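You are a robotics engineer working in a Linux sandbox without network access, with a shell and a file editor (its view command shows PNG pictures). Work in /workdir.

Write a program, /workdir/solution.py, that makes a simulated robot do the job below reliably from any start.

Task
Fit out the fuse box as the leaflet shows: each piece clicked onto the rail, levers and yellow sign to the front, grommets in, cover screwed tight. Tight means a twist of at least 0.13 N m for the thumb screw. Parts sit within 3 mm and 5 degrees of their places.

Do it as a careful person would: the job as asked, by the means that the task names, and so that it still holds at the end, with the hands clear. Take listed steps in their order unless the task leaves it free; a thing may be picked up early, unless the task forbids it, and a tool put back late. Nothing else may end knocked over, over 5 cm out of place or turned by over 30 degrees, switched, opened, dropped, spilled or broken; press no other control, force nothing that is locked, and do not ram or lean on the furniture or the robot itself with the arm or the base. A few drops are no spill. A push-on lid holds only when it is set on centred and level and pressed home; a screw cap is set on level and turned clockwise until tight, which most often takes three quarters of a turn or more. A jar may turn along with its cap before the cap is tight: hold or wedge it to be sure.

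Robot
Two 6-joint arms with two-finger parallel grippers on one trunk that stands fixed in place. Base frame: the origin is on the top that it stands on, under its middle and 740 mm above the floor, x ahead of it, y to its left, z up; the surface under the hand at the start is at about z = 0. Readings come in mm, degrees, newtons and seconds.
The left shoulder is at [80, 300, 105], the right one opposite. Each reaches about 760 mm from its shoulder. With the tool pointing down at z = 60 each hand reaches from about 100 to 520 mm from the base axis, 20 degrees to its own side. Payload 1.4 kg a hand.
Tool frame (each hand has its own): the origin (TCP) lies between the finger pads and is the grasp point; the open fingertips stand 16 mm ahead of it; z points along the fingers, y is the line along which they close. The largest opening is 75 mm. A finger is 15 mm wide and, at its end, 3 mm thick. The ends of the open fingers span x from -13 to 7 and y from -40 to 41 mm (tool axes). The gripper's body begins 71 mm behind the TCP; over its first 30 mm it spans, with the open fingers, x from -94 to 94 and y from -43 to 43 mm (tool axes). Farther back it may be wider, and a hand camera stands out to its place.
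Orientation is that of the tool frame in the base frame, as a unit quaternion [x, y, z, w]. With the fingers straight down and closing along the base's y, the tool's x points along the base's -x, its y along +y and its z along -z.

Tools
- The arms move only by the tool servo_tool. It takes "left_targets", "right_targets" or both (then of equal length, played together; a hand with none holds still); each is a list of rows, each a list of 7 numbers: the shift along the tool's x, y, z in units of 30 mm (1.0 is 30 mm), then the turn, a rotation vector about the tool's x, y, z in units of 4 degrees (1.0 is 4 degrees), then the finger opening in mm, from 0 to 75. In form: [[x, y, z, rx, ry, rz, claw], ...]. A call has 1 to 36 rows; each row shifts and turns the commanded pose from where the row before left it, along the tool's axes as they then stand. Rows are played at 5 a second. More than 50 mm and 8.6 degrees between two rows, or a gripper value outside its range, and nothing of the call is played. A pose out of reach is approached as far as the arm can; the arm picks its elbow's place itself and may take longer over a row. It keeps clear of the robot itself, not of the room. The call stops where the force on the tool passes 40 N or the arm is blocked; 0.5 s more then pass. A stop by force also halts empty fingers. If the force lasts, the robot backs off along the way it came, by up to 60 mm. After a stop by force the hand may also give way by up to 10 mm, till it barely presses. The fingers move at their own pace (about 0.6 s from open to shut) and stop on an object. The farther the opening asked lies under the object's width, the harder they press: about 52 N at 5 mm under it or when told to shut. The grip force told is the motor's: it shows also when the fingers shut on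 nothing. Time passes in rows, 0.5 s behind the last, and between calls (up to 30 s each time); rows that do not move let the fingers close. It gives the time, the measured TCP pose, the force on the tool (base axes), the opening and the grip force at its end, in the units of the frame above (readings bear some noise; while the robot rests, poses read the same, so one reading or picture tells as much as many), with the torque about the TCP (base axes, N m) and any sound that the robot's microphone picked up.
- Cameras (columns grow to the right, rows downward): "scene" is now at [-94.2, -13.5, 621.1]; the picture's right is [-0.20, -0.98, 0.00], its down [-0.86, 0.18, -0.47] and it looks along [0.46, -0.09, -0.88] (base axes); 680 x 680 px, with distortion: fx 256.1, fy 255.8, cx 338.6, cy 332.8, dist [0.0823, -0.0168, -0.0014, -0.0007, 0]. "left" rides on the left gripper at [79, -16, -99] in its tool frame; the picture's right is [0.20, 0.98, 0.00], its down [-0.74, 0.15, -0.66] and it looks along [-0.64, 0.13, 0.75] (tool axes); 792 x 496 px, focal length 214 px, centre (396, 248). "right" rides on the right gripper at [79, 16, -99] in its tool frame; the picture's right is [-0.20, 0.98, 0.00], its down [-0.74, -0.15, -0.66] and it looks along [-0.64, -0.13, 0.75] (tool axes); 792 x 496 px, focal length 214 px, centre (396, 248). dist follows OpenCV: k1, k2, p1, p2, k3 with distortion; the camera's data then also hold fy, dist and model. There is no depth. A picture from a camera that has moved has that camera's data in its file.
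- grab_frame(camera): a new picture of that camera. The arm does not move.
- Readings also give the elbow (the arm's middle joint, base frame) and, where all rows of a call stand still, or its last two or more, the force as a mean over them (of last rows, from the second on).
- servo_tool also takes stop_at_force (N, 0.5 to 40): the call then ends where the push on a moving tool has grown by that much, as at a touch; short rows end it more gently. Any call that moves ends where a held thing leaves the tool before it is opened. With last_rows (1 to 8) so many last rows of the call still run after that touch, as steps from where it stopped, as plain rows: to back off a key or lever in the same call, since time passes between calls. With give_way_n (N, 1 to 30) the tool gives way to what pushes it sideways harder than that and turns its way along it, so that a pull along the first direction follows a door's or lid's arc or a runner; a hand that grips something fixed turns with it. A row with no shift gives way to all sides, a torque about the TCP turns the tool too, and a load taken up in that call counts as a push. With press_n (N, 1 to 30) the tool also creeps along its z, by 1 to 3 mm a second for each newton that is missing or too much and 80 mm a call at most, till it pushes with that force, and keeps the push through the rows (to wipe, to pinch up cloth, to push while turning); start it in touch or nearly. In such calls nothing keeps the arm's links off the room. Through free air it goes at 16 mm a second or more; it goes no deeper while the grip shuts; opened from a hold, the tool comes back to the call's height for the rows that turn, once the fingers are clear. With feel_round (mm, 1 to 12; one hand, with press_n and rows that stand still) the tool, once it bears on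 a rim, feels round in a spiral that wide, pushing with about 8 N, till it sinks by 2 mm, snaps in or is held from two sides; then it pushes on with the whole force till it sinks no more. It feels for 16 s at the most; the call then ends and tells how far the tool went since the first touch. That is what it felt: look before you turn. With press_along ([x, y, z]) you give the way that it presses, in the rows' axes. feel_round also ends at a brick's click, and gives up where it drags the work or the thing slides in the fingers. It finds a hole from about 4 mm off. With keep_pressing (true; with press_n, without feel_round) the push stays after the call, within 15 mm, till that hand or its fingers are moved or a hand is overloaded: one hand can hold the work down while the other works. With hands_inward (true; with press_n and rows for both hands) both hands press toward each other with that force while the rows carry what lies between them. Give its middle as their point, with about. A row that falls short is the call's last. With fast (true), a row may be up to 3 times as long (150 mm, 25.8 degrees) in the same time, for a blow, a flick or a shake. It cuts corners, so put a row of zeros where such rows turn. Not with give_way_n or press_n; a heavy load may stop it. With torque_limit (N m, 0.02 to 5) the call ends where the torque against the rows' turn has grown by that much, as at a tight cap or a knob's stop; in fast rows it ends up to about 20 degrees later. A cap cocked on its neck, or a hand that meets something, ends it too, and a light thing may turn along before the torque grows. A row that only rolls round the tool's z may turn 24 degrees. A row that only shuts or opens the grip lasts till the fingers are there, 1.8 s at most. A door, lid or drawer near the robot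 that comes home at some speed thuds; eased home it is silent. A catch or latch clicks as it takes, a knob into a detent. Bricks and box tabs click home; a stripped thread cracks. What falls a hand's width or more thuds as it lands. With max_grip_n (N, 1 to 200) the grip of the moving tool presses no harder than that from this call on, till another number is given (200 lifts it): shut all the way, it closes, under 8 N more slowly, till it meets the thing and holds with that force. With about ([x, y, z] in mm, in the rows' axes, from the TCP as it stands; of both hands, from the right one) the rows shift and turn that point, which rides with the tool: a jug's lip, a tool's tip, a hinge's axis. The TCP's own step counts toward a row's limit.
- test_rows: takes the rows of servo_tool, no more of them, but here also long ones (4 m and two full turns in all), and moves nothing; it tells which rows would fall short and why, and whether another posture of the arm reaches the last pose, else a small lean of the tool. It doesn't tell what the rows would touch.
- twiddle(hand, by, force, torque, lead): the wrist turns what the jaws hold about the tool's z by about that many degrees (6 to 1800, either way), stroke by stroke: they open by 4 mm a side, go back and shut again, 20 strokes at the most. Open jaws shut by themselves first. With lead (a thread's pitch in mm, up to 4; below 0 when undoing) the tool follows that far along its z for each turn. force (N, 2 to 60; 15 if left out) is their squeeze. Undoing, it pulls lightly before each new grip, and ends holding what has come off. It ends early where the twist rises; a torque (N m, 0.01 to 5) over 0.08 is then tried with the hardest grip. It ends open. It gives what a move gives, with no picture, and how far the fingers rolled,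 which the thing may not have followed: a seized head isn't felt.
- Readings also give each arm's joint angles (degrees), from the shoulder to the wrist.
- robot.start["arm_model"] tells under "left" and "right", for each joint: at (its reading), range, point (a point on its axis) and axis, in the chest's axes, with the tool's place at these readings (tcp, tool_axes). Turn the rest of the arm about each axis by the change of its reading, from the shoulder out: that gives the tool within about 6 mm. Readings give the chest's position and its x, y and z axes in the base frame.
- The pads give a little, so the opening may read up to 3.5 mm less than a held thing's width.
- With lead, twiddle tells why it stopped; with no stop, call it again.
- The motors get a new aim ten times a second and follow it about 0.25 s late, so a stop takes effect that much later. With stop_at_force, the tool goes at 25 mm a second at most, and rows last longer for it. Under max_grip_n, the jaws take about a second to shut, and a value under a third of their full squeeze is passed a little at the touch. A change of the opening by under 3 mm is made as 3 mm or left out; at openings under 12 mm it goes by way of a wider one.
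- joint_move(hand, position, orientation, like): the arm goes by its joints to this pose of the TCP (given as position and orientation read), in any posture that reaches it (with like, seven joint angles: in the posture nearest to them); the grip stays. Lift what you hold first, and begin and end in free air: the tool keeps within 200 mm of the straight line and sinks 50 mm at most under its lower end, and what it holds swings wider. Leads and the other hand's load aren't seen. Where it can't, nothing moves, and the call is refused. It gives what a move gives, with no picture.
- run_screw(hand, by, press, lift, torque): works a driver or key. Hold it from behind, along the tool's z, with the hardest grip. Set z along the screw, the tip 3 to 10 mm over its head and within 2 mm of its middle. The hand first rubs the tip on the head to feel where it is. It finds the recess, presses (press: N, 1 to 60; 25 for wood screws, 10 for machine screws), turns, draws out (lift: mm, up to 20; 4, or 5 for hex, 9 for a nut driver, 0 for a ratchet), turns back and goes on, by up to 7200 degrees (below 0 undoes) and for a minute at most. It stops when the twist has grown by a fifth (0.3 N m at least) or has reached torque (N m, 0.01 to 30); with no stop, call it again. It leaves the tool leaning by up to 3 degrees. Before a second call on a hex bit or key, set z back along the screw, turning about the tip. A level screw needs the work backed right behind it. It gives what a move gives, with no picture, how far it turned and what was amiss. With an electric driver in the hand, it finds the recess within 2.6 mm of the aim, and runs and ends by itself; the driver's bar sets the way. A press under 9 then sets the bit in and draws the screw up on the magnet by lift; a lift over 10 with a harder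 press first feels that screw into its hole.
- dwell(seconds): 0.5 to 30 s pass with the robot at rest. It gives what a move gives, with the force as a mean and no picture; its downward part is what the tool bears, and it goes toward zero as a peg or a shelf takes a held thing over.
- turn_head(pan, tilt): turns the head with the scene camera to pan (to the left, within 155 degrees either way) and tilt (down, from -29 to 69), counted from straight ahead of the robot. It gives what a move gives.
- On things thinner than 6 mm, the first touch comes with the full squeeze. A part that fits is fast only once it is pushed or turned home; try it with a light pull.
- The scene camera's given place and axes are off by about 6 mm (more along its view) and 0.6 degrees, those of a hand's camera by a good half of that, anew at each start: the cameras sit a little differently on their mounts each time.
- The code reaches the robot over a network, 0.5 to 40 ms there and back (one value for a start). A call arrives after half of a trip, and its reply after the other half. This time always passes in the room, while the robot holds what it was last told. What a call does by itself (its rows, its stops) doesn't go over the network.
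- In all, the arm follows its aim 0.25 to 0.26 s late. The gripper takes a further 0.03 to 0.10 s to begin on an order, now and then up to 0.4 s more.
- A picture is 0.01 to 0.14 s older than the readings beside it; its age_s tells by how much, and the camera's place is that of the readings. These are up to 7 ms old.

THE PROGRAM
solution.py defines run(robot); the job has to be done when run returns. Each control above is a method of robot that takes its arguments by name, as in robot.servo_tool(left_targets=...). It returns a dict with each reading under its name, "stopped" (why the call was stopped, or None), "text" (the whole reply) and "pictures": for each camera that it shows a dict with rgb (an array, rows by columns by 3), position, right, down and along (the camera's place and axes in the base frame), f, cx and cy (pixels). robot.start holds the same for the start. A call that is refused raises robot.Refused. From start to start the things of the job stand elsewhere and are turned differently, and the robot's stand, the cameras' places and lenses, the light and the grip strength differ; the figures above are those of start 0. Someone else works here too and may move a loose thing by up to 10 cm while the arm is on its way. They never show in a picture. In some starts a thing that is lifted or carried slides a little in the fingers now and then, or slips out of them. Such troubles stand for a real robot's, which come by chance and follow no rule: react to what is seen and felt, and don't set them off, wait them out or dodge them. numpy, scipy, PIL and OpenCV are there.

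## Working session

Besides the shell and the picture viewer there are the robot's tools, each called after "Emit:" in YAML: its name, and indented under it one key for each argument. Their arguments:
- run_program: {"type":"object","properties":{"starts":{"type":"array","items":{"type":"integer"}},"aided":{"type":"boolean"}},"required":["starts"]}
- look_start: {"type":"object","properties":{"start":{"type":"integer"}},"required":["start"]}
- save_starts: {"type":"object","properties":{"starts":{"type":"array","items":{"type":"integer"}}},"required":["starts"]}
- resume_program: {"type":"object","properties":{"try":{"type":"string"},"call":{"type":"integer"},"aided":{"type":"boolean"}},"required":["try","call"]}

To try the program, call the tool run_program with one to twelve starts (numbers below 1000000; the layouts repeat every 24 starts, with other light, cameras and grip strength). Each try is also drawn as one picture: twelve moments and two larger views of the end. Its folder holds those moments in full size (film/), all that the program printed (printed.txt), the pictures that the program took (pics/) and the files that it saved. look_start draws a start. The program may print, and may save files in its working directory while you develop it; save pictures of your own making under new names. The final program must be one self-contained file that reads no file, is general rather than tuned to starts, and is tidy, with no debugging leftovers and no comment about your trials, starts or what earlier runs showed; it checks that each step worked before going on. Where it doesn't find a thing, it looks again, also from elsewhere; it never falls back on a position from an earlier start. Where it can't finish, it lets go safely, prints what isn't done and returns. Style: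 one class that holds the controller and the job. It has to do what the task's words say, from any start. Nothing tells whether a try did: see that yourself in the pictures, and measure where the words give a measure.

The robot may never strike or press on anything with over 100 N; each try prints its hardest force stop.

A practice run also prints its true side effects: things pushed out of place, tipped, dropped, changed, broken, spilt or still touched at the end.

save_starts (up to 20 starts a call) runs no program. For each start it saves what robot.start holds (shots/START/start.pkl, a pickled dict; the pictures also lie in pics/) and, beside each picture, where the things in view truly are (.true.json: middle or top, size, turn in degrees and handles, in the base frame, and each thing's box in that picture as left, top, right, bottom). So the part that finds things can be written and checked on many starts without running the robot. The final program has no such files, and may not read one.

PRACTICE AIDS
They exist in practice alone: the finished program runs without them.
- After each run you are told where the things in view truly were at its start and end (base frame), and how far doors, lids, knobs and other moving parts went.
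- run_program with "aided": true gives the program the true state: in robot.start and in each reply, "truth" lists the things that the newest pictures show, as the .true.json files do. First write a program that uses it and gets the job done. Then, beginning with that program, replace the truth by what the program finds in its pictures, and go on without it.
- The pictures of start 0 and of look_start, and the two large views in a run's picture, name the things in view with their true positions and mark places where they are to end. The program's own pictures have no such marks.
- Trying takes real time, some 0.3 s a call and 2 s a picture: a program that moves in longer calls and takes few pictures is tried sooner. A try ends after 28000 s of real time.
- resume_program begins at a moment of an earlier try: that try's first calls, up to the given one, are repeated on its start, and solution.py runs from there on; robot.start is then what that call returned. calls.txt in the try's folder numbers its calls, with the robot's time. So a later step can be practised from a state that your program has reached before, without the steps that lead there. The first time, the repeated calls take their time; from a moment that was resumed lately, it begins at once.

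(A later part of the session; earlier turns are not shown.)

```bash
cd /workdir; cat src/3_vision.py; sed -n 150,312p src/2_shapes.py
```

```text
# ---------------------------------------------------------------- vision

LOOSELY = (8, 8, 1.5, .6, .6, 8)        # how far a thing may be from where it is expected: mm and degrees
ON_BENCH = (5, 5, 1.5, .6, .6, 4)
FREELY = (5, 5, 5, 6, 6, 6)
IN_HOLDER = (.8, .8, .8, .6, .6, .1)
IN_HAND = (5, 5, .4, .3, .3, 3)
MIRRORED = ((-.7, -.35, .1, .6), (.27, .44, .48, .62))      # how steeply a mirrored ray rises, and the brightness that it meets


def camera_pose(picture):
    pose = shift(*picture['position'])
    u, _, v = np.linalg.svd(np.stack([picture['right'], picture['down'], picture['along']], 1))
    pose[:3, :3] = u @ v
    return pose


def make_view(picture, pose):
    """A picture freed of distortion, with its camera."""
    focal = np.array([picture['f'], picture.get('fy', picture['f'])], float)
    centre = np.array([picture['cx'], picture['cy']]) - .5
    image = np.asarray(picture['rgb'], 'f4') / 255
    if np.any(picture.get('dist', 0)):
        matrix = np.array([[focal[0], 0, centre[0]], [0, focal[1], centre[1]], [0, 0, 1]])
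        image = cv2.undistort(image, matrix, np.array(picture['dist'], float))
    valid = cv2.erode(image.any(2).astype('u1'), np.ones((11, 11), 'u1')) > 0
    return Record(image=image, valid=valid, pose=pose, focal=focal, centre=centre,
                  size=np.array(image.shape[1::-1]), own=[], slopes={})


def project(view, points):
    local = (points - view.pose[:3, 3]) @ view.pose[:3, :3]
    return local[..., :2] / np.maximum(local[..., 2:], 1e-3) * view.focal + view.centre


def rays(view, pixels):
    flat = (pixels - view.centre) / view.focal
    return unit(np.concatenate([flat, np.ones_like(flat[..., :1])], -1)) @ view.pose[:3, :3].T


def sample(image, pixels):
    """Image values at an array (rows, columns, 2) of places."""
    return cv2.remap(image, pixels.astype('f4'), None, cv2.INTER_LINEAR)


def cast(bodies, origin, directions, margin=0.0):
    """What rays meet first among bodies (shape, pose), grown by a margin, and the bench."""
    count = len(directions)
    hit = Record(depth=np.minimum(origin[2] / np.maximum(-directions[:, 2], 1e-6), 5000),
                 colour=np.tile(BENCH, (count, 1)), normal=np.zeros((count, 3)),
                 body=np.full(count, -1), part=np.full(count, -1))
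    for number, (shape, pose) in enumerate(bodies):
        start, local = carry(inv(pose), origin), directions @ pose[:3, :3]
        towards = shape.middle - start
        reach = local @ towards
        radius = shape.radius + 2 * margin
        near = np.nonzero((towards @ towards - reach ** 2 < radius ** 2) & (reach > -radius))[0]
        for k in np.array_split(near, len(near) // 4000 + 1) if len(near) else ():
            slope = (local[k] @ shape.planes[:, :3].T).astype('f4')
            slope[slope == 0] = 1e-9
            meets = -(shape.planes[:, :3] @ start + shape.planes[:, 3] - margin).astype('f4') / slope
            entering = np.where(slope < 0, meets, -np.inf)
            enter = np.maximum.reduceat(entering, shape.starts, 1)
            leave = np.minimum.reduceat(np.where(slope > 0, meets, np.inf), shape.starts, 1)
            enter[(enter > leave) | (enter < 0)] = np.inf
            first = enter.min(1) < hit.depth[k]
            k, depth, part = k[first], enter[first].min(1), enter[first].argmin(1)
            normal = shape.planes[(entering[first] == depth[:, None]).argmax(1), :3] @ pose[:3, :3].T
            hit.depth[k], hit.body[k], hit.part[k], hit.normal[k] = depth, number, part, normal
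            mirrored = directions[k] - 2 * normal * (directions[k] * normal).sum(1, keepdims=True)
            hit.colour[k] = np.where(shape.shiny[part, None], np.interp(mirrored[:, 2:], *MIRRORED),
                                     shape.colours[part] * (.72 + .28 * np.clip(normal[:, 2:], -.5, 1)))
    return hit


def outline(view, shape, pose, others, every=1):
    """The points of a shape's edges that should show, with the contrast across them.

    Off the bench there is no telling what a shiny part mirrors, and so which side of its edges is brighter.
    """
    eye = view.pose[:3, 3]
    points = carry(pose, shape.points)
    pixels = project(view, points)
    k = np.nonzero((pixels > 3).all(1) & (pixels < view.size - 4).all(1)
                   & ((points - eye) @ view.pose[:3, 2] > 15))[0][::every]
    points, pixels, along = points[k], pixels[k], shape.along[k] @ pose[:3, :3].T
    sight = unit(points - eye)
    across = np.cross(sight, along)
    aside = unit(across) * .2 / view.focal[0]
    hit = cast([(shape, pose)] + others, eye, np.vstack([sight - aside, sight + aside]))
    own, contrast = (hit.body == 0).reshape(2, -1), hit.colour[len(k):] - hit.colour[:len(k)]
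    shiny = (own & shape.shiny[hit.part * (hit.body == 0)].reshape(2, -1)).any(0)
    sharp = ((hit.normal[len(k):] * hit.normal[:len(k)]).sum(1) < .5) | ~own.all(0)
    contrast[shiny & ~sharp] = 0
    shiny &= sharp & ((pose[Z, 3] > 25) | (norm(contrast, axis=1) < .3))
    contrast[shiny] = .15
    shows = ((hit.depth.reshape(2, -1).max(0) > norm(points - eye, axis=1) - 1.5) & (norm(across, axis=1) > .25)
             & own.any(0) & (norm(contrast, axis=1) > .14))
    normals = unit(project(view, points + along * .1) - pixels)[:, ::-1] * (-1, 1)
    normals *= np.sign(((project(view, points + across * .1) - pixels) * normals).sum(1))[:, None]
    return Record(points=shape.points[k][shows], pixels=pixels[shows], normals=normals[shows],
                  contrast=contrast[shows], shiny=shiny[shows])


def probe(view, edges, reach):
    """How far along its normal each edge lies in the picture, and how clear it is."""
    steps = np.arange(-reach - 1.5, reach + 1.51, .5)
    line = edges.pixels[:, None] + steps[:, None] * edges.normals[:, None]
    along = edges.normals[:, None, ::-1] * (-1, 1)
    profile = sum(cv2.remap(view.image, (line + a * along).astype('f4'), None, cv2.INTER_CUBIC,
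                            borderMode=cv2.BORDER_REPLICATE) for a in (-1, 0, 1)) / 3
    profile = (profile * unit(edges.contrast)[:, None]).sum(2)
    slope = (profile[:, 4:] + profile[:, 3:-1] - profile[:, 1:-3] - profile[:, :-4]) / 2
    slope[edges.shiny] = abs(slope[edges.shiny])
    before, here, after, steps = slope[:, :-2], slope[:, 1:-1], slope[:, 2:], steps[3:-3]
    merit = np.minimum(here / norm(edges.contrast, axis=1)[:, None], .5) * np.exp(-.8 * (steps / reach) ** 2)
    merit[(here < before) | (here <= after)] = -1
    best = np.arange(len(merit)), merit.argmax(1)
    offset = steps[best[1]] + .25 * (before - after)[best] / np.minimum((before + after - 2 * here)[best], -1e-6)
    clear = np.where(merit[best] > 0, np.clip((here[best] - .025) / .08, 0, 1), 0)
    return np.where(clear > 0, offset, 0), clear


def slopes(view, blur):
    """Gradients of the picture's log colours, scaled to the height of a step."""
    if blur not in view.slopes:
        smooth = cv2.GaussianBlur(np.log(view.image + .06), (0, 0), blur)
        view.slopes[blur] = [cv2.Sobel(smooth, -1, *way) * np.hypot(blur, 1) * .31 for way in ((1, 0), (0, 1))]
    return view.slopes[blur]


def sweep(view, shape, pose, others, axes, reach, coarse=2.0):
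    """The shift within the xy plane of axes that lays the outline best on the picture's edges."""
    distance = max((carry(pose, shape.middle) - view.pose[:3, 3]) @ view.pose[:3, 2], 60)
    scale = view.focal[0] / distance
    step = max(coarse / scale, reach / 14)
    edges = outline(view, shape, pose, others, max(1, len(shape.points) // 330))
    if len(edges.points) < 8:
        return 0.0, pose
    span = np.arange(-(reach // step), reach // step + .5) * step
    offsets = grid(span, span) @ axes[:3, :2].T
    pixels = project(view, carry(pose, edges.points).astype('f4') + offsets[:, None].astype('f4'))
    by_x, by_y = ((sample(slope, pixels) * unit(edges.contrast).astype('f4')).sum(2) / 1.73
                  for slope in slopes(view, min((1, 1.5, 2.2, 3.2, 4.5), key=lambda b: abs(b - .55 * step * scale))))
    nx, ny = edges.normals.T.astype('f4')
    rise = by_x * nx + by_y * ny
    match = np.clip((np.where(edges.shiny, abs(rise), rise) - .5 * abs(by_y * nx - by_x * ny)) / .3, -.3, 1)
    merit = match.sum(1) / (len(nx) + 6) * (1 - .1 * (offsets ** 2).sum(1) / max(reach, 1) ** 2)
    return merit.max(), shift(*offsets[merit.argmax()]) @ pose


def fit(view, shape, prior, others, spread, axes=np.eye(4), start=None, reaches=(5, 3, 2, 2)):
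    """The pose that lays a shape's edges on the picture's.

    spread tells how far it may be from the prior, along and about the given axes. The
    result's support is the share of the edges that were found where they should be.
    """
    pivot = shift(*shape.middle)
    pivot[:3, :3] = prior[:3, :3].T @ axes[:3, :3]
    back, belief = inv(pivot), np.diag(np.asarray(spread, float) ** -2)
    pose = prior if start is None else start
    for reach in reaches:
        edges = outline(view, shape, pose, others)
        if len(edges.points) < 8:
            return Record(pose=pose, support=0.0, count=0, information=belief, pivot=pivot)
        offset, clear = probe(view, edges, reach)
        goal = (edges.pixels * edges.normals).sum(1) + offset
        for _ in range(3):
            nudged = pose @ pivot @ from_vector(np.eye(7, 6, -1) * .02) @ back
            places = (project(view, carry(nudged, edges.points)) * edges.normals).sum(2)
            slope, miss = (places[1:] - places[0]) / .02, goal - places[0]
            weighted = slope * clear / (1 + (4 * miss / reach) ** 2) ** 2 / (reach / 2) ** 2
            information = weighted @ slope.T + belief
            pull = weighted @ miss - belief @ to_vector(back @ inv(prior) @ pose @ pivot)
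            pose = pose @ pivot @ from_vector(np.linalg.solve(information, pull)) @ back
    found = clear * (abs(miss) < .8)
    return Record(pose=pose, support=found.mean(), count=found.sum(), information=information, pivot=pivot)


def track(view, shape, prior, others, spread, axes=np.eye(4)):
    """Like fit, but first searches as far as spread allows in the xy plane of the axes."""
    middle, frame = carry(prior, shape.middle), axes.copy()
    frame[:3, 3] = middle
    step = np.degrees(4 / shape.radius)
    count = min(int(2 * spread[5] / step), 6)
    trials = sorted((sweep(view, shape, frame @ turn(Z, k * step) @ inv(frame) @ prior, others, axes,
                           2 * max(spread[:2])) for k in range(-count, count + 1)), key=lambda trial: -trial[0])
    starts = [prior] + [pose for _, pose in trials[:2]]
    if abs(unit(middle - view.pose[:3, 3]) @ axes[:3, Z]) < .75:
        starts.append(sweep(view, shape, prior, others, view.pose, 2 * max(spread[:2]))[1])
    return max((fit(view, shape, prior, others, spread, axes, start) for start in starts),
               key=lambda result: result.count * result.support)


def patch(view, shape, pose, border=0):
    """Pixels that cover a shape in the picture."""
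    corners = project(view, carry(pose, shape.corners))
    low, high = np.clip([corners.min(0) - border, corners.max(0) + border], 0, view.size - 1)
    step = max(1.0, (high - low).max() / 110)
    return grid(np.arange(low[0], high[0] + .1, step), np.arange(low[1], high[1] + .1, step))


def log_colours(view, pixels):
    return np.log(sample(view.image, pixels[None])[0] + .03)


def difference(view, shape, first, second, others):
    """Evidence, from the colours alone, that a shape has the first pose rather than the second."""
    pixels = patch(view, shape, first)
    a, b = (cast([(shape, pose)] + others, view.pose[:3, 3], rays(view, pixels)) for pose in (first, second))
    change = np.log(a.colour / b.colour)
    both = (norm(change, axis=1) > .5) & (a.body <= 0) & (b.body <= 0)
    if both.sum() < 6:
        return 0.0
    seen, change = log_colours(view, pixels[both]), change[both]
    change -= change.mean(0)
    return float(((seen - seen.mean(0)) * change).sum() / max((change ** 2).sum(), 1e-6) * np.sqrt(both.sum()))


def likeness(view, shape, pose, others):
    """The correlation of a shape's colours, and the bench's round it, with the picture."""
    pixels = patch(view, shape, pose, 5)
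    hit = cast([(shape, pose)] + others, view.pose[:3, 3], rays(view, pixels))
    close = cast([(shape, pose)], view.pose[:3, 3], rays(view, pixels), 6).body == 0
    use = close & (hit.body <= 0)
    if (hit.body == 0).sum() < 20:
        return 0.0
    seen, drawn = (colours - colours.mean(0) for colours in (log_colours(view, pixels[use]), np.log(hit.colour[use])))
    return float((seen * drawn).sum() / max(norm(seen) * norm(drawn), 1e-6))


def cap_kind(view, kind, pose, others):
    """The piece, as wide as this kind, whose cap has the colour that the picture shows; None if it is hidden."""
    shape = model(kind).shape
    pixels = patch(view, shape, pose)
    hit = cast([(shape, pose)] + others, view.pose[:3, 3], rays(view, pixels))
    kinds = [other for other in CAPS if half_width(other) == half_width(kind)]
    tints = np.log((np.array([CAPS[other] for other in kinds]) + .03) / (np.array(WHITE) + .03))
    strengths, costs = np.arange(.6, 1.6, .05)[:, None, None], []
    for face in abs(hit.normal @ pose[:3, :3]).T > .9:
        cap, body = (pixels[face & (hit.body == 0) & np.isin(hit.part, parts)] for parts in ((0,), (1, 2)))
        count = min(len(cap), len(body))
        if count >= 12:
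            miss = np.median(log_colours(view, cap), 0) - np.median(log_colours(view, body), 0) - strengths * tints
            miss -= .7 * miss.mean(2, keepdims=True)
            costs.append(count * (norm(miss, axis=2) + .1 * np.maximum(.9 - strengths[..., 0], 0)).min(0))
    return kinds[np.argmin(sum(costs))] if costs else None


def search(view, shape, rest, places, yaws, reach, others):
    """The best fit of a shape that rests on the bench near one of some places.

    A small shape has few edges, so more starts are tried and its colours count too.
    """
    small, rest = shape.radius < 25, shift(*-carry(rest, shape.middle)[:2]) @ rest
    poses = [shift(*place) @ turn(Z, yaw) @ rest for place in places for yaw in yaws]
    trials = [sweep(view, shape, pose, others, np.eye(4), reach, 1.3 if small else 2) for pose in poses]
    starts = [pose for _, pose in sorted(trials, key=lambda trial: -trial[0])[:7 if small else 3]]
    if shape.shiny.all():
        starts[4:] = glints(view, shape, poses, others, reach)[:4]
    fits = [fit(view, shape, pose, others, LOOSELY, reaches=(4 if small else 7, 4, 3, 2, 2)) for pose in starts]
    return max(fits, key=lambda found: found.support + likeness(view, shape, found.pose, others) if small
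               else found.count * found.support)


def search_askew(view, kind, places, reach, others):
    """The best fit of a thing that lies, or leans, on what is at the height of some places."""
    shape, headings, fits = model(kind).shape, np.arange(0, 360, 60), []
    tilts = [np.eye(4), *(turn(Z, headings) @ turn(Y, 20) @ turn(Z, -headings))[:0 if kind == SCREW else None]]
    for (rest, turns), tilt, place in itertools.product(model(kind).lies, tilts, places):
        rest = shift(z=place[Z] - carry(tilt @ rest, shape.corners)[:, Z].min()) @ tilt @ rest
        fits.append(search(view, shape, rest, [place[:2]], np.arange(0, turns, 18), reach, others))

    def merit(found):
        return found.count ** .5 * found.support * max(likeness(view, shape, found.pose, others), .1)

    fits = sorted(fits, key=merit)[-6:]
    if kind != SCREW:
        fits = [fit(view, shape, found.pose @ way, others, FREELY, reaches=(7, 5, 3, 2, 2)) for found in fits for way in MIRROR]
    return max(fits, key=merit)


def glints(view, shape, poses, others, reach):
    """Poses on the bench, each shifted to where a shiny shape looks most like the picture; the best come first."""
    middle = carry(poses[0], shape.middle)
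    centre, depth = project(view, middle), max((middle - view.pose[:3, 3]) @ view.pose[:3, 2], 60)
    scale = np.hypot(view.focal[0], norm(centre - view.centre)) / depth
    step = max(1.0, scale * max(shape.radius + 3, reach / 2) / 24)
    half, border = (int(length * scale / step) + 2 for length in (shape.radius + 3, reach))
    steps = step * np.arange(-half - border, half + border + 1)
    pixels = centre + grid(steps, steps)
    sight = rays(view, pixels)
    seen, free = log_colours(view, pixels).mean(1), cast(others, view.pose[:3, 3], sight, 1.5).body < 0
    seen = np.clip(seen - np.median(seen[free] if free.any() else seen), -.15, .7) * free
    seen, sight = (array.reshape(len(steps), len(steps), -1) for array in (seen.astype('f4'), sight))
    sight, trials = sight[border:-border, border:-border].reshape(-1, 3), []
    for pose in poses:
        drawn = np.log(cast([(shape, pose)], view.pose[:3, 3], sight).colour.mean(1), dtype='f4')
        drawn = cv2.GaussianBlur(drawn.reshape(2 * half + 1, -1), (0, 0), .8)
        _, alike, _, place = cv2.minMaxLoc(cv2.matchTemplate(seen, drawn, cv2.TM_CCOEFF_NORMED))
        found, = on_level(view, centre + step * (np.array([place[::-1]]) - border), middle[Z])
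        trials.append((alike, shift(*found - middle) @ pose))
    return [pose for _, pose in sorted(trials, key=lambda trial: -trial[0])]


def in_sight(view, points, bodies, margin=0.0):
    """Which points are in the picture and not hidden by the bodies."""
    eye, pixels = view.pose[:3, 3], project(view, points)
    seen = (pixels > 4).all(1) & (pixels < view.size - 5).all(1) & ((points - eye) @ view.pose[:3, 2] > 15)
    if seen.any():
        seen[seen] = view.valid[tuple(pixels[seen].astype(int).T[::-1])]
        seen[seen] = cast(bodies, eye, unit(points[seen] - eye), margin).depth > norm(points[seen] - eye, axis=1) - 1
    return seen


def colours_at(view, points):
    pixels = project(view, points).astype(int)
    return np.log(view.image[pixels[:, 1], pixels[:, 0]] + .02)


def on_level(view, pixels, height):
    """Where the rays through pixels come down to a height."""
    eye, directions = view.pose[:3, 3], rays(view, pixels)
    return eye + directions * ((eye[2] - height) / np.maximum(-directions[:, 2], 1e-3))[:, None]


def strays(view, bodies, margin):
    """The pixels beside sharp edges that belong to none of the bodies."""
    fine, coarse = (cv2.GaussianBlur(np.log(view.image + .06), (0, 0), blur) for blur in (.8, 1.8))
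    pixels = 2.0 * np.argwhere(((((fine - coarse) ** 2).mean(2) > .05 ** 2) & view.valid)[::2, ::2])[:, ::-1]
    return pixels[cast(bodies, view.pose[:3, 3], rays(view, pixels), margin).body < 0]


            + [(grid((-12.5, 12.5), (-3, 3), (3, 26.2)), (.06, .06, .06)), (decal((-12.4, 12.4), (-2, 2), 26.2), rubber)])


def screw_parts():
    return [(disc(0, 0, 9.3, (NECK, HEAD), 40), METAL), (disc(0, 0, 6, (SHANK, NECK + 1), 24), METAL),
            (disc(0, 0, 2.0, (0, SHANK + 1), 14), METAL)]


def holder_parts():
    grey = (.31, .31, .32)
    return ([(grid((-40, 40), (-13, 13), (0, 14)), grey), (grid((-54, 54), (-8, 8), (0, 2)), grey)]
            + [(disc(48 * s, 0, 3.8, (2, 3), 12), (.65, .63, .6)) for s in BOTH]
            + [(disc(*stand[:2, 3], 3.0, (14, 14.05), 10), (.05, .05, .05)) for stand in STANDS])


@functools.lru_cache
def loaded_holder(screws):
    return solid(holder_parts() + [(carry(stand, corners), colour) for stand in STANDS[:screws]
                                   for corners, colour in screw_parts()], 2)


def leaflet_parts():
    """A board that leans back on a foot and a strut, cut into strips so that its heights follow the slope."""
    cuts = [grid((-210, 210), (140 * t - 96.5, 140 * t - 93), (265 * t,)) for t in np.linspace(0, 1, 17)]
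    strut = np.array([(x, y, z) for x in (-130, 130) for y, z in ((0, 0), (88, 0), (0, 170))])
    return ([(np.vstack(pair), WHITE) for pair in zip(cuts, cuts[1:])]
            + [(grid((-210, 210), (-94, 96.5), (0, 2.5)), WHITE), (strut, WHITE)])


# ---------------------------------------------------------------- grasps

TIP = np.array([0, 0, 15.0])
FINGER = np.array([(7, 16), (-7, 16), (-29, -12), (-61, -50), (7, -50)], float)     # tool x, z


def pinches(site, width, face, barred, leans, cost=0.0):
    """Grasps that close along the y axis of a site in a thing.

    For each lean from the site's -z, and for both ways round, the fingers are set so that
    they cover most of the face and stay out of what is barred. Both are rectangles
    (x, x, z, z) of the site.
    """
    inner = grid(np.arange(-30, 7, 1.5), np.arange(-10, 15.5, 1.5))
    inner = inner[inner[:, 0] > np.interp(inner[:, 1], FINGER[3:0:-1, 1], FINGER[3:0:-1, 0])]
    edge = np.vstack([np.linspace(a, b, 30) for a, b in zip(FINGER, np.roll(FINGER, -1, 0))])
    xs, zs = np.arange(face[0] - 20, face[1] + 20, .5), np.arange(face[2] - 20, face[3] + 20, .5)
    middle = np.reshape(face, (2, 2)).mean(1)

    def count(points, x0, x1, z0, z1):
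        x, z = xs[:, None] + points[:, 0], zs[:, None] + points[:, 1]
        return ((x > x0) & (x < x1)).astype('f4') @ ((z > z0) & (z < z1)).astype('f4').T

    grasps = []
    for lean, way in itertools.product(leans, (0, 180)):
        tool = turn(Y, 180 + lean) @ turn(Z, way)
        plane = tool[np.ix_((X, Z), (X, Z))].T
        area = count(inner @ plane, *face) * 1.5 ** 2
        blocked = sum(count(edge @ plane, *part) for part in barred) > 0
        pad = middle - np.array([-2, 5]) @ plane
        merit = np.where(blocked, -np.inf, area - 12 * np.hypot(xs[:, None] - pad[0], zs - pad[1]))
        i, k = np.unravel_index(merit.argmax(), merit.shape)
        if area[i, k] > 55:
            grasps.append(Record(pose=site @ shift(xs[i], 0, zs[k]) @ tool, width=width, lean=lean,
                                 cost=cost + 150 / area[i, k], seats=False))
    return grasps


FAR = 500
MIRROR = (np.eye(4), turn(Z, 180))


@functools.lru_cache
def piece_grasps(half):
    grasps = []
    for side in MIRROR:
        across_nose = pinches(side, 45, (-half, half, SHOULDER, NOSE),
                              [(-half - 2, half + 2, -FAR, SHOULDER + 2)] + [(half - 2, FAR, -FAR, NOSE + 3)],
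                              (12, 0, -12, -24, -36, -44, -50, -56, -66, -78, -90, -105, -120, -130, -136))
        for grasp in across_nose:
            lever = abs((grasp.pose @ inv(FLANGE) - grasp.pose)[X, 3])
            grasp.seats = side is MIRROR[0] and grasp.lean >= -24 and lever < 85
            grasp.cost += grasp.seats * lever / 40
        grasps += across_nose
        for end in BOTH:
            site = side @ shift(0, 0, SHOULDER / 2) @ turn(X, -90 * end)
            across_end = pinches(site, SHOULDER, (-half, half, 22.5, 40.5),
                                 [(-half - 2, half + 2, -FAR, 25), (half - 2.5, FAR, -FAR, FAR)],
                                 (-46, -54, -70, -90, -110, -126, -134), cost=1.0)
            grasps += across_end
    return grasps + pinches(turn(Z, 90), 2 * half, (-22.5, 22.5, 40, NOSE), [], (-50, -35, -18, 0, 18, 35, 50), cost=1.0)


def all_round(site, width, face, cost):
    """Grasps on a face from all sides, with the fingers kept short of its far edges."""
    x0, x1, z0, z1 = face
    grasps = []
    for lean in (quarter + more for quarter in range(-180, 180, 90) for more in (0, 22, 40, 50, 68)):
        x, _, z = turn(Y, 180 + lean)[:3, Z]
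        beyond = (((x1 - 2, FAR, -FAR, FAR), x), ((-FAR, x0 + 2, -FAR, FAR), -x),
                  ((-FAR, FAR, z1 - 2, FAR), z), ((-FAR, FAR, -FAR, z0 + 2), -z))
        grasps += pinches(site, width, face, [part for part, towards in beyond if towards > .5], (lean,), cost)
    return grasps


def seating(grasps, most):
    for grasp in grasps:
        grasp.seats = abs(grasp.lean) <= most
    return grasps


@functools.lru_cache
def model(kind):
    """Shape of a kind of thing, the poses that it rests in, and its grasps."""
    upright, grasps, lies = [np.eye(4)], [], [(np.eye(4), 180)]
    if kind in CAPS:
        shape, grasps = solid(piece_parts(kind), 2), piece_grasps(half_width(kind))
        rests = upright + [shift(z=half_width(kind)) @ turn(Y, 90 * s) @ shift(z=-31) for s in BOTH]
        lies = lies + [(rests[1], 360)]
    elif kind == GROMMET:
        shape, middle = solid(grommet_parts(), 1.5), shift(z=13.4)
        rests = upright + [shift(z=height) @ way @ inv(middle) for height, way in (
            (6.6, turn(X, 90)), (6.6, turn(X, -90)), (16.8, turn(Y, 90)), (16.8, turn(Y, -90)), (13.4, turn(X, 180)))]
        lies = lies + [(rests[1], 180), (rests[3], 180)]
        grasps = seating(pinches(np.eye(4), 13.5, (-17, 17, 8, 26.8), [(-FAR, FAR, -FAR, 9)],
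                                 (-45, -35, -22, -10, 0, 10, 22, 35, 45)), 45)
        grasps += (all_round(middle, 13.5, (-17, 17, -13.4, 13.4), 2)
                   + all_round(middle @ turn(Z, 90), 34, (-6.8, 6.8, -13.4, 13.4), 1)
                   + all_round(middle @ turn(X, 90), 26.8, (-17, 17, -6.8, 6.8), 1))
    elif kind == SCREW:
        shape, rests = solid(screw_parts(), 1.5), [shift(z=9.3) @ turn(Y, 90) @ shift(z=-22), shift(z=3)]
        head = (-7, 7, NECK, HEAD)
        grasps = seating(pinches(np.eye(4), 18.6, head, [(-FAR, FAR, -FAR, 15), (7, FAR, -FAR, NECK)], (0, -15, -30))
                         + pinches(np.eye(4), 18.6, head, [(-FAR, FAR, -FAR, 15), (7.5, FAR, -FAR, FAR)],
                                   (-45, -52, -60, -75, -90, -105, -120, -135)), 60)
        lies = [(rests[0], 360)]
        for grasp in grasps:
            grasp.cost += 3 * (grasp.lean != 0)
        grasps += pinches(shift(z=HEAD / 2) @ turn(X, 90), HEAD, (-7, 7, -7, 7), [(7, FAR, -FAR, FAR)],
                          (-50, -70, -90, -110, -130), cost=4)
    elif kind == COVER:
        shape, rests = solid(cover_parts(), 4), upright
        for y, x in itertools.product((-52, 52), (-14, 0, 14)):
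            grasps += seating(pinches(shift(x, y), 12, (-18, 18, PLATE, 20), [(-FAR, FAR, -FAR, PLATE + 2.5)],
                                      (-30, -15, 0, 15, 30), cost=abs(x) / 14), 30)
    else:
        parts = {BOX: box_parts, HOLDER: holder_parts, LEAFLET: leaflet_parts}[kind]()
        shape, rests = solid(parts, {BOX: 5, HOLDER: 2, LEAFLET: 12}[kind]), upright
    hull = solid([(part, WHITE) for part in shape.parts if np.ptp(part, axis=0).min() > 1], 14)
    return Record(shape=shape, rests=rests, lies=lies, grasps=grasps, skin=np.vstack([hull.points, hull.corners[::2]]))


def levelled(kind, pose):
    """The resting pose next to this one."""
    thing = model(kind)
    up = pose[2, :3]
    rest = max(thing.rests, key=lambda rest: rest[2, 2] * up[2] if kind == SCREW and abs(up[2]) > .7
               else -abs(rest[2, 2]) if kind == SCREW else rest[2, :3] @ up)
    axis = Z if abs(rest[2, 2]) < .5 else X
    heading = np.degrees(np.arctan2(pose[1, axis], pose[0, axis]) - np.arctan2(rest[1, axis], rest[0, axis]))
    level = turn(Z, heading) @ rest
    return shift(*(carry(pose, thing.shape.middle) - carry(level, thing.shape.middle))[:2]) @ level
```

```bash
cd /workdir; cat harness.py; cat build.sh; cat off.py; cat t_plan.py; cat t_ask.py
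```

```text
import os
os.environ['OPENBLAS_NUM_THREADS']='1'
import sys,time,pickle,re,json,glob,traceback
import core
from core import *
cv2.setNumThreads(1)
np.set_printoptions(precision=1,suppress=True,linewidth=220)
KIND={'isolator':ORDER[0],'trip switch':ORDER[1],'cooker trip':ORDER[2],'ring trip':ORDER[3],'heater trip':ORDER[4],'shed trip':ORDER[5],'lighting trip':ORDER[6],'blanking piece':ORDER[8],'cable grommet':GROMMET,'fuse box cover':COVER,'thumb screw':SCREW,'leaflet':LEAFLET}
def true_pose(t):
    k=KIND[t['name']]; m=model(k); mid=m.shape.middle
    if k==LEAFLET: return shift(*t['centre'][:2])@turn(Z,t['yaw'])
    R=turn(Z,t['yaw'])
    if t['tilt']>45: R=R@turn(Y,90)@turn(Z,180) if k in CAPS else R@turn(Y,90)
    return shift(*t['centre'])@R@shift(*-mid)
def fmt(M):
    return '%s ypr%s'%(M[:3,3],Rotation.from_matrix(M[:3,:3]).as_euler('ZYX',degrees=True) if abs(M[2,0])<.8 else np.array([np.degrees(np.arctan2(M[1,2],M[0,2])),M[2,0]*90]))
class Spy:
    """counts calls, prints sounds and stops"""
    def __init__(s,robot): s.r=robot; s.start=robot.start; s.Refused=robot.Refused; s.n=0; s.pics=0; s.truth=None; s.clock=robot.start['clock']
    def __getattr__(s,name):
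        f=getattr(s.r,name)
        def g(**kw):
            r=f(**kw); s.n+=1; s.clock=r.get('clock',s.clock)
            if name=='grab_frame': s.truth=r.get('truth'); s.pics+=1
            for l in r['text'].split('\n'):
                if name in('servo_tool','joint_move') and l and not re.match('clock|left|right|chest|head |stopped',l): print('   [%d] %s'%(s.n,l[:300]))
            if r.get('stopped'): print('   [%d] STOP %s'%(s.n,r['stopped'][:300]))
            return r
        return g
class Dev(FuseBoxFitter):
    def __init__(s,robot):
        spy=Spy(robot)
        if 'left' not in spy.start.get('pictures',{}) or 'right' not in spy.start.get('pictures',{}):
            spy.start=dict(spy.start,pictures=pickle.load(open('/workdir/shots/0/start.pkl','rb'))['pictures'])
        super().__init__(spy); s.t0=time.time(); s.k=0; os.makedirs('log',exist_ok=True)
    def play(s,path,**o):
        a0=s.arm.aim.copy(); q0=s.motors()
        try: return super().play(path,**o)
        finally:
            P=np.vstack([s.true_joints(a0),path]); open('plays.txt','a').write(' '.join('%.3f'%x for x in np.r_[s.robot.n,s.hand=='left',bool(s.held),bool(s.reading['stopped']),s.arm.exact,s.arm.aim,s.motors(),a0,q0,P[-1]-P[max(len(P)-4,0)],s.reading[s.hand+'_ft_force']])+'\n')
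    def say(s,*a): print('%d t%.0f'%(s.robot.n,s.robot.clock),*a,flush=True)
    def record(s,view,cam):
        view.k=s.k=s.k+1
        cv2.imwrite('log/%03d.png'%view.k,(view.image[:,:,::-1]*255).round().astype('u1'))
        view.meta=dict(motors=getattr(view,'motors',None),mount=s.arm.mount,zero=s.arm.zero,cam=cam,pose=view.pose,focal=view.focal,centre=view.centre,tool=getattr(view,'tool',None),width=s.width,hand=s.hand,truth=s.robot.truth,call=s.robot.n,reading={k:v for k,v in s.reading.items() if k not in('pictures','text','truth')},arms={h:(a.stand,a.zero) for h,a in s.arms.items()},
            things=[(t.kind,t.pose,t.seated) for t in s.things if t.kind!=UNKNOWN],held=s.held and s.held.kind,fits=[])
        s.dump(view)
    def dump(s,view): pickle.dump(view.meta,open('log/%03d.pkl'%view.k,'wb'))
    def note(s,view,kind,pose): view.meta['fits'].append((kind,pose)); s.dump(view)
    def look(s):
        v=super().look(); s.record(v,s.hand); return v
    def look_round(s,*a):
        V=super().look_round(*a)
        for v in V: s.record(v,'scene')
        return V
    def identify(s,view,place):
        f=super().identify(view,place)
        s.say('#%d id'%view.k,place.mean(0)[:2],len(place),'->',f and f.kind,'|',' '.join('%s %.2f/%d/%.2f/%.1f'%(t.kind[:4],t.support,t.count,t.alike,t.share) for t in s.trials if t.support>.35))
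        if f: s.note(view,f.kind,f.pose)
        return f
    def audit(s,n):
        seen={}
        for c in ('scene','left','right'):
            for t in json.load(open('/workdir/shots/%d/pics/000_%s.true.json'%(n%24,c)))['things']: seen[tuple(t['centre'])]=t
        for t in s.things:
            T=[x for x in seen.values() if KIND[x['name']]==t.kind]
            if T:
                c=carry(t.pose,t.shape.middle); x=min(T,key=lambda x:norm(x['centre']-c)); print('  map %-8s err %s %s | y%d t%d f%.1f'%(t.kind[:8],c-x['centre'],fmt(t.pose).split('ypr')[1],x['yaw'],x['tilt'],t.facing))
            else: print('  map',t.kind,carry(t.pose,t.shape.middle))
        print('  missing',s.missing(),'bench',to_vector(s.bench.pose)[5],s.bench.reach,len(s.walls))
    def truly(s,thing):
        c=carry(thing.pose,thing.shape.middle); T=[t for t in s.robot.truth or [] if KIND[t['name']]==thing.kind]
        if not T: return ''
        t=min(T,key=lambda t:norm(t['centre']-c)); return 'TRUE %s y%d t%d err %s'%(t['centre'],t['yaw'],t['tilt'],c-t['centre'])
    def sight_box(s,view,*a):
        f=super().sight_box(view,*a); s.note(view,BOX,f.pose); s.say('#%d box %.2f n%d'%(view.k,f.support,f.count),to_vector(inv(s.box.pose)@f.pose)); return f
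    def refresh(s,view,thing,*a):
        p=thing.pose; ok=super().refresh(view,thing,*a); s.note(view,thing.kind,thing.pose)
        s.say('#%d see'%view.k,thing.kind,ok,'%.2f'%core.LAST.support,'moved',to_vector(inv(p)@thing.pose),'facing %.1f'%thing.facing,s.truly(thing)); return ok
    def measure_grip(s,view):
        g=s.grip; f=super().measure_grip(view); s.note(view,s.held.kind,f.pose); s.say('#%d grip %.2f n%d'%(view.k,f.support,f.count),to_vector(s.grip@inv(g)),'w',s.width); return f
    def plan(s,thing,*a):
        t=time.time(); p=super().plan(thing,*a); s.say('plan',thing.kind,p.hand,'cost %.1f'%p.cost,'lean',p.grasp.lean,'w',p.grasp.width,'final' if p.final else fmt(p.target),'%.1fs'%(time.time()-t)); return p
    def state(s,tag,box=None,seat=None):
        r=s.reading; h=s.hand; e=''
        if s.held: e=s.offset((s.box.pose if box is None else box)@(np.eye(4) if seat is None else seat))
        s.say(tag,e,'lag',(s.forward(s.aimed())-s.tool())[:3,3],'F',r[h+'_ft_force'],'w',s.width)
    def settle(s,goal,tolerance=1.,point=(0,0,0),tries=5):
        n=s.robot.n; e0=norm(carry(goal,point)-carry(s.tool(),point)); super().settle(goal,tolerance,point,tries)
        if s.verbose: s.say('  settle %.1f -> %.1f (%.1f deg) in %d'%(e0,norm(carry(goal,point)-carry(s.tool(),point)),apart(goal,s.tool())[1],s.robot.n-n))
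    verbose=False
    def trace(s,tag,home):
        if tag=='stand': t=s.trials[0]; s.say('  stand %.2f/%d/%.2f'%(t.support,t.count,t.alike))
        elif home is None: s.state(tag) if tag in('on top','dragged') else s.say(tag)
        else: s.state(tag,home)
    def mark(s,name):
        if name=='stock': s.audit(s.number)
        s.checkpoint(name)
    number=int(os.getcwd().split('start')[-1]) if 'start' in os.getcwd() else 0
    def plan_drag(s,thing):
        w,t=super().plan_drag(thing); s.say('DRAG',thing.kind,thing.pose[:2,3],w[:2],'lean %.0f'%np.degrees(np.arccos(-t[2,2])),'ytilt %.2f'%t[2,1]); return w,t
    def sight_leaflet(s,view):
        L=s.loose(LEAFLET)[0]; e=L.edges; super().sight_leaflet(view)
        if L.edges>e: s.say('#%d leaflet'%view.k,int(L.edges),s.truly(L))
    def recover(s,thing):
        s.say('RECOVER',thing and thing.kind,'held',bool(s.held),'w',s.width,'tool',s.tool()[:3,3])
        if thing and not s.held:
            s.look(); s.say('  truth',[(t['centre'],t['yaw'],t['tilt']) for t in s.robot.truth or [] if KIND[t['name']]==thing.kind])
        super().recover(thing)
    def first(s,kind): return [t for t in s.things if t.kind==kind and not t.seated][0]
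    def checkpoint(s,name):
        d={k:v for k,v in s.__dict__.items() if k not in('robot','reading','heights','bulky','t0','troubles')}
        d['_n']=s.robot.n; pickle.dump(d,open('state_%s.pkl'%name,'wb')); s.say('CHECKPOINT',name,'call',s.robot.n)
    def restore(s,path):
        s.__dict__.update(pickle.load(open(path,'rb'))); s.robot.n=s.__dict__.pop('_n',0)
        for t in s.things:
            if t.kind!=UNKNOWN: t.shape=model(t.kind).shape
    def cheat(s,start,box):
        """coarse map from the saved truth"""
        seen={}
        for c in ('scene','left','right'):
            for t in json.load(open('/workdir/shots/%d/pics/000_%s.true.json'%(start%24,c)))['things']: seen[tuple(t['centre'])]=t
        s.box=s.add(BOX,box)
        for t in seen.values(): s.add(KIND[t['name']],true_pose(t))
        s.add(HOLDER,box@shift(440,-60))
        s.bench=Record(pose=np.eye(4),reach=np.array([700,1100,100,400])); s.surveying=False
_track=core.track
def track(*a,**k):
    core.LAST=_track(*a,**k); return core.LAST
core.track=track

def full(robot,state=None,first=0,cls=None):
    out=sys.stdout; sys.stdout=open('log.txt','w',buffering=1)
    s=(cls or Dev)(robot)
    try:
        if state:
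            s.restore(state); steps=s.steps()[first:]; s.steps=lambda: steps; s.take_stock=lambda: None; s.audit=lambda n: None
            s.checkpoint=lambda name: Dev.checkpoint(Bare(s),name)
        s.work()
    except Exception: traceback.print_exc(file=sys.stdout); print('Stopped: CRASH')
    s.say('END cpu %.0f'%time.process_time()); sys.stdout.close(); sys.stdout=out
    L=[l.strip()[:70] for l in open('log.txt') if re.match('Trying|Stopped|The fuse|While|.*END cpu|.*DRAG|.*heard: (pop|thud|crack)',l)]
    print(' | '.join('%s%s'%(l.replace('Trying again: ',''),' x%d'%len(g) if len(g)>1 else '') for l,g in ((l,list(g)) for l,g in itertools.groupby(L)))[-600:])
def Bare(s):
    b=object.__new__(Dev); b.__dict__.update({k:v for k,v in s.__dict__.items() if not callable(v) or k=='robot'}); return b
#!/bin/bash
cd /workdir && cat src/1_*.py src/2_*.py src/3_*.py src/4_*.py src/5_*.py > core.py 2>/dev/null
from harness import *
from ov import folder,load,draw,bodies
from mont import mont
def offline(run,state=None,k=None):
    f=folder(run); S=sorted(glob.glob(f+'/state_*.pkl'),key=os.path.getmtime)
    s=object.__new__(FuseBoxFitter); s.mishaps=[]; s.__dict__.update(pickle.load(open(f+'/state_%s.pkl'%state if state else S[-1],'rb')))
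    k=k or s.k; m=pickle.load(open(f+'/log/%03d.pkl'%k,'rb')); s.reading=m['reading']
    for t in s.things:
        if t.kind!=UNKNOWN: t.shape=model(t.kind).shape
    return s
def why(s,thing,pose=None):
    s.chart(thing); G=model(thing.kind).grasps
    for p in symmetries(thing.kind,levelled(thing.kind,thing.pose if pose is None else pose))[:2]:
      for g in G:
        t=p@g.pose
        if t[2,2]>-.3: continue
        q,sl=s.inverse(t); qb,sb=s.inverse(t@shift(z=-24))
        if sl>-3: print('  w%d lean %4d down %.2f slack %.1f back %.1f room %.1f %.1f'%(g.width,g.lean,t[2,2],sl,sb,*s.clearance(np.array([q,qb]),round(g.width)+9)),q.round())
def why2(s,thing,top=6):
    s.chart(thing); G=model(thing.kind).grasps; R=[]
    for p in symmetries(thing.kind,levelled(thing.kind,thing.pose))[:2]:
      for g in G:
        t=p@g.pose; q,sl=s.inverse(t); sb=s.inverse(t@shift(z=-24))[1]
        if t[2,2]>-.3: continue
        skin=gripper(s.hand,round(g.width)+9).skin; P=carry(t,skin); give=np.where(skin[:,2]>-14,2.5,0); a=np.minimum(s.gaps(P)+give,P[:,2]+2*give); k=a.argmin()
        room=s.clearance(q[None],round(g.width)+9)[0] if sl>0 else a[k]
        R.append((min(room-4.5,min(sl,sb+1)-3.5),'  w%d/%d lean %4d slack %.1f %.1f room %.1f hand %.1f at tool %s world %s'%(g.width,round(g.width)+9,g.lean,sl,sb,room,a[k],skin[k].round(),P[k].round())))
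    for _,l in sorted(R,reverse=True)[:top]: print(l)
from harness import *
def world(n):
    seen={}
    for c in ('scene','left','right'):
        for t in json.load(open('/workdir/shots/%d/pics/000_%s.true.json'%(n,c)))['things']: seen[tuple(t['centre'])]=t
    T=list(seen.values()); st=pickle.load(open('shots/%d/start.pkl'%n,'rb'))
    s=FuseBoxFitter(Record(start=st,Refused=KeyError)); s.surveying=False
    L=[t for t in T if t['name']=='leaflet'][0]; S=[t for t in T if t['name']=='thumb screw']; up=[t for t in S if t['tilt']<45]
    up=up or [dict(yaw=-90,centre=(220,-90,0))]*2
    yaw=up[0]['yaw']; c=np.mean([t['centre'] for t in up],0)*(1,1,0)
    H=shift(*c)@turn(Z,yaw)
    if len(up)==1: H=H@shift(27 if abs(up[0]['centre'][1]-(-63 if up[0]['centre'][0]>200 else -113))<10 else -27)
    s.box=s.add(BOX,shift(285,-350)@turn(Z,-90) if n==5 else H@shift(-440,65)); s.add(HOLDER,H)
    for t in T: s.add(KIND[t['name']],true_pose(t))
    s.hand=min(SIDE,key=lambda h:norm(BASE[h]-s.box.pose[:3,3])); o=[h for h in SIDE if h!=s.hand][0]
    p=forward(o,np.r_[60*SIDE[o],FOLDED]); s.reading=dict(st,**{o+'_position':p[:3,3],o+'_orientation':Rotation.from_matrix(p[:3,:3]).as_quat()})
    s.bench=Record(pose=np.eye(4),reach=np.array([700,1085,100,400]) if s.hand=='left' else np.array([900,400,100,1000]))
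    return s
if __name__=='__main__':
  for n in map(int,sys.argv[1:]):
    s=world(n); out=[]
    for action,kind,place in [x for x in s.steps() if x[1]]:
        P=[(s.plan(t,s.box.pose@place),t) for t in s.loose(kind)]; p,t=min(P,key=lambda x:x[0].cost)
        if np.isfinite(p.cost): out.append('%d'%p.cost)
        else:
            try:
                w,tool=s.plan_drag(t); t.pose=shift(*w)@t.pose; out.append('[%s drag %d,%d lean %d -> %.0f]'%(kind[:5],*w[:2],np.degrees(np.arccos(-tool[2,2])),s.plan(t,s.box.pose@place).cost))
            except RuntimeError as e: out.append('[%s %d,%d STUCK]'%(kind[:5],*t.pose[:2,3]))
        t.pose,t.seated=s.box.pose@place,True
    print(n,s.box.pose[:2,3].round(),' '.join(out),flush=True)
import sys,time
from ov import *
from harness import KIND,fmt
np.set_printoptions(precision=1,suppress=True,linewidth=200)
def test(run,k,kind,places,reach):
    v=load(run,k); others=bodies(v); t=time.time(); f=search_askew(v,kind,np.array(places,float),reach,others); sh=model(kind).shape
    T=[x for x in v.meta['truth'] if KIND[x['name']]==kind]; c=carry(f.pose,sh.middle)
    x=min(T,key=lambda x:norm(x['centre']-c)) if T else None
    print(run,k,kind[:8],'%.2f/%d/%.2f'%(f.support,f.count,likeness(v,sh,f.pose,others)),c,'tilt %.0f'%np.degrees(np.arccos(f.pose[2,2])),x and (c-x['centre'],x['tilt']),cap_kind(v,kind,f.pose,others) if kind in CAPS else '','%.0fs'%(time.time()-t),flush=True)
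    return draw(v,[(kind,f.pose)],'auto',(520,330))
if __name__=='__main__':
    ims=[test('41:21',k,ORDER[0],[p],50) for k,p in ((49,(302,646,0)),(50,(307,664,0)),(51,(264,680,0)),(52,(290,660,0)))]
    P=grid((247,323),(240,313,387,460),(74.2,))+(3,6,0)
    ims+=[test('41:8',k,SCREW,P,45) for k in (97,98,99,101)]
    mont(ims,'v/a.png',3)
```

```bash
cd /workdir; sed -n 1,173p src/1_geometry.py | grep -v '^$' | head -150; python t_plan.py 0
```

```text
"""Fits out the fuse box: grommets, rail pieces, cover and thumb screws.
Things are known by their shapes and found by matching those shapes to the edges
in the cameras' pictures. The box serves as a target for calibrating the arms. A
planner chooses grasps, and sets a thing down on the bench for a new grasp where
no single grasp takes it to its place.
Lengths are in mm and angles in degrees; poses are 4 x 4 matrices. The box's frame
has x to the right, y to the back and z up, with its origin on the bench.
"""
import contextlib
import functools
import itertools
from types import SimpleNamespace as Record
import cv2
import numpy as np
from numpy.linalg import inv, norm
from scipy.optimize import least_squares
from scipy.sparse.csgraph import dijkstra
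from scipy.spatial import ConvexHull, cKDTree
from scipy.spatial.transform import Rotation
X, Y, Z = 0, 1, 2
# ---------------------------------------------------------------- rigid motions
def shift(x=0.0, y=0.0, z=0.0):
    offset = np.stack(np.broadcast_arrays(x, y, z), -1)
    pose = np.zeros(offset.shape[:-1] + (4, 4)) + np.eye(4)
    pose[..., :3, 3] = offset
    return pose
def turn(axis, angle):
    angle = np.radians(angle)
    i, j = (axis + 1) % 3, (axis + 2) % 3
    pose = np.zeros(np.shape(angle) + (4, 4)) + np.eye(4)
    pose[..., i, i] = pose[..., j, j] = np.cos(angle)
    pose[..., j, i], pose[..., i, j] = np.sin(angle), -np.sin(angle)
    return pose
def from_vector(vector):
    """The pose with this shift and rotation vector."""
    vector = np.asarray(vector, float)
    pose = shift(*vector.T[:3])
    pose[..., :3, :3] = Rotation.from_rotvec(np.radians(vector[..., 3:])).as_matrix()
    return pose
def to_vector(pose):
    rotation = np.degrees(Rotation.from_matrix(pose[..., :3, :3]).as_rotvec())
    return np.concatenate([pose[..., :3, 3], rotation], -1)
def carry(pose, points):
    """Points moved by a pose, or by each of many."""
    points = np.asarray(points)
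    if points.ndim == 1:
        return pose[..., :3, :3] @ points + pose[..., :3, 3]
    return points @ np.swapaxes(pose[..., :3, :3], -1, -2) + pose[..., None, :3, 3]
def apart(a, b):
    """Distance and angle between poses."""
    step = to_vector(inv(a) @ b)
    return norm(step[..., :3], axis=-1), norm(step[..., 3:], axis=-1)
def about(point, motion):
    return shift(*point) @ motion @ shift(*-np.asarray(point))
def grid(*ranges):
    return np.array(list(itertools.product(*ranges)), float)
def unit(vectors):
    return vectors / np.maximum(norm(vectors, axis=-1, keepdims=True), 1e-9)
def within(points, others, radius):
    """Which points lie near one of the others."""
    return cKDTree(others).query(points)[0] < radius if len(others) else np.zeros(len(points), bool)
def densest(points, radius, weights=None):
    """Marks the points in the fullest ball of this radius."""
    if not len(points):
        return np.zeros(0, bool)
    near = norm(points[::len(points) // 200 + 1, None] - points, axis=2) < radius
    return near[np.argmax(near.sum(1) if weights is None else near @ weights)]
def rectangle(points, votes, angle):
    """The rectangle round the origin, turned by an angle, that holds most votes."""
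    steps = np.arange(-1500, 1501, 10)
    total = np.histogram2d(*carry(turn(Z, -angle), points)[:, :2].T, [steps] * 2, weights=votes)[0]
    total, zero = np.pad(total.cumsum(0).cumsum(1), (1, 0)), len(steps) // 2
    ends = [[zero - 10, zero + 10], [zero - 10, zero + 10]]
    for axis in (X, Y) * 3:
        low, high = ends[1 - axis]
        strip = total.take(high, 1 - axis) - total.take(low, 1 - axis)
        ends[axis] = [zero - strip[zero::-1].argmin(), zero + strip[zero:].argmax()]
    (left, right), (front, back) = steps[ends]
    return Record(pose=turn(Z, angle), reach=np.array([right, back, -left, -front]), votes=np.ptp(strip[ends[Y]]))
# ---------------------------------------------------------------- the arms
SIDE = {'left': 1, 'right': -1}
BASE = {hand: np.array([60.0, 300.0 * side, 0.0]) for hand, side in SIDE.items()}
JOINTS = ((Z, (0, 0, 0), 0), (Y, (20, 0, 105), 0), (Y, (0, 0, 264), -90),
          (Y, (245, 0, 60), -90), (X, (0, 0, -74), 0), (Z, (0, 0, 0), 0))
FLANGE = shift(-44, 0, -166.3) @ turn(Y, 180)
LOWEST = np.array([-140, -75, 24, -88, -88, -118])
HIGHEST = np.array([140, 115, 172, 88, 88, 118])
MASSES = ((1, 1.2, (0, 0, 132)), (2, 1.0, (125, 0, 50)), (3, 0.45, (0, 0, -55)),
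          (4, 0.4, (0, 0, -10)), (6, 0.7, (-40, 0, -95)))
SAG = np.array([0, 0.06, 0, 0.52, 1.1, 0])          # degrees per N m, unseen by the motors
STIFFNESS = np.array([1.5, 1.5, 1.5, 0.18, 0.18, 0.18])     # N m per degree
def links(hand, q):
    """The frames of the six joints and of the tool."""
    q, frame, frames = np.asarray(q, float), shift(*BASE[hand]), []
    for k, (axis, place, rest) in enumerate(JOINTS):
        frame = frame @ shift(*place) @ turn(axis, q[..., k] + rest)
        frames.append(frame)
    return frames + [frame @ FLANGE]
def forward(hand, q):
    return links(hand, q)[-1]
def inverse(hand, pose):
    """Joint angles for tool poses, and the room left to the nearest joint limit."""
    wrist = pose @ inv(FLANGE)
    x, y, z = np.moveaxis(wrist[..., :3, 3] - BASE[hand], -1, 0)
    swing = np.arctan2(y, x)
    rest = turn(Z, -np.degrees(swing)) @ wrist
    pitch = np.arctan2(rest[..., 0, 2], rest[..., 2, 2])
    out, up = np.hypot(x, y) + 74 * np.sin(pitch) - 20, z + 74 * np.cos(pitch) - 105
    upper, fore = 264, np.hypot(245, 60)
    bend = np.arccos(np.clip((out ** 2 + up ** 2 - upper ** 2 - fore ** 2) / (2 * upper * fore), -1, 1))
    shoulder = np.arctan2(out, up) - np.arctan2(fore * np.sin(bend), upper + fore * np.cos(bend))
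    elbow = bend + np.arctan2(60, 245)
    q = np.degrees(np.stack([swing, shoulder, elbow, pitch + np.pi - shoulder - elbow,
                             np.arcsin(np.clip(-rest[..., 1, 2], -1, 1)),
                             np.arctan2(rest[..., 1, 0], rest[..., 1, 1])], -1))
    q = (q + 180) % 360 - 180
    return q, np.minimum(q - LOWEST, HIGHEST - q).min(-1)
def leg(start, goal):
    """Joint angles along a straight line in joint space."""
    return np.linspace(start, goal, int(abs(goal - start).max()) + 2)
def joint_torques(frames, point, force):
    return np.stack([(np.cross(point - frame[..., :3, 3], force) * frame[..., :3, axis]).sum(-1)
                     for frame, (axis, _, _) in zip(frames, JOINTS)], -1) / 1000
def sag(hand, q):
    frames = links(hand, q)
    return SAG * sum(joint_torques(frames, carry(frames[link], place), (0, 0, -9.81 * mass))
                     * (np.arange(6) <= link) for link, mass, place in MASSES)
0 [ 378. -187.] [cable drag -42,42 lean 52 -> 19] [cable drag -35,0 lean 60 -> inf] 31 [yello 5,156 STUCK] 4 33 33 [black 160,-251 STUCK] 27 30 31 4 11 11
```

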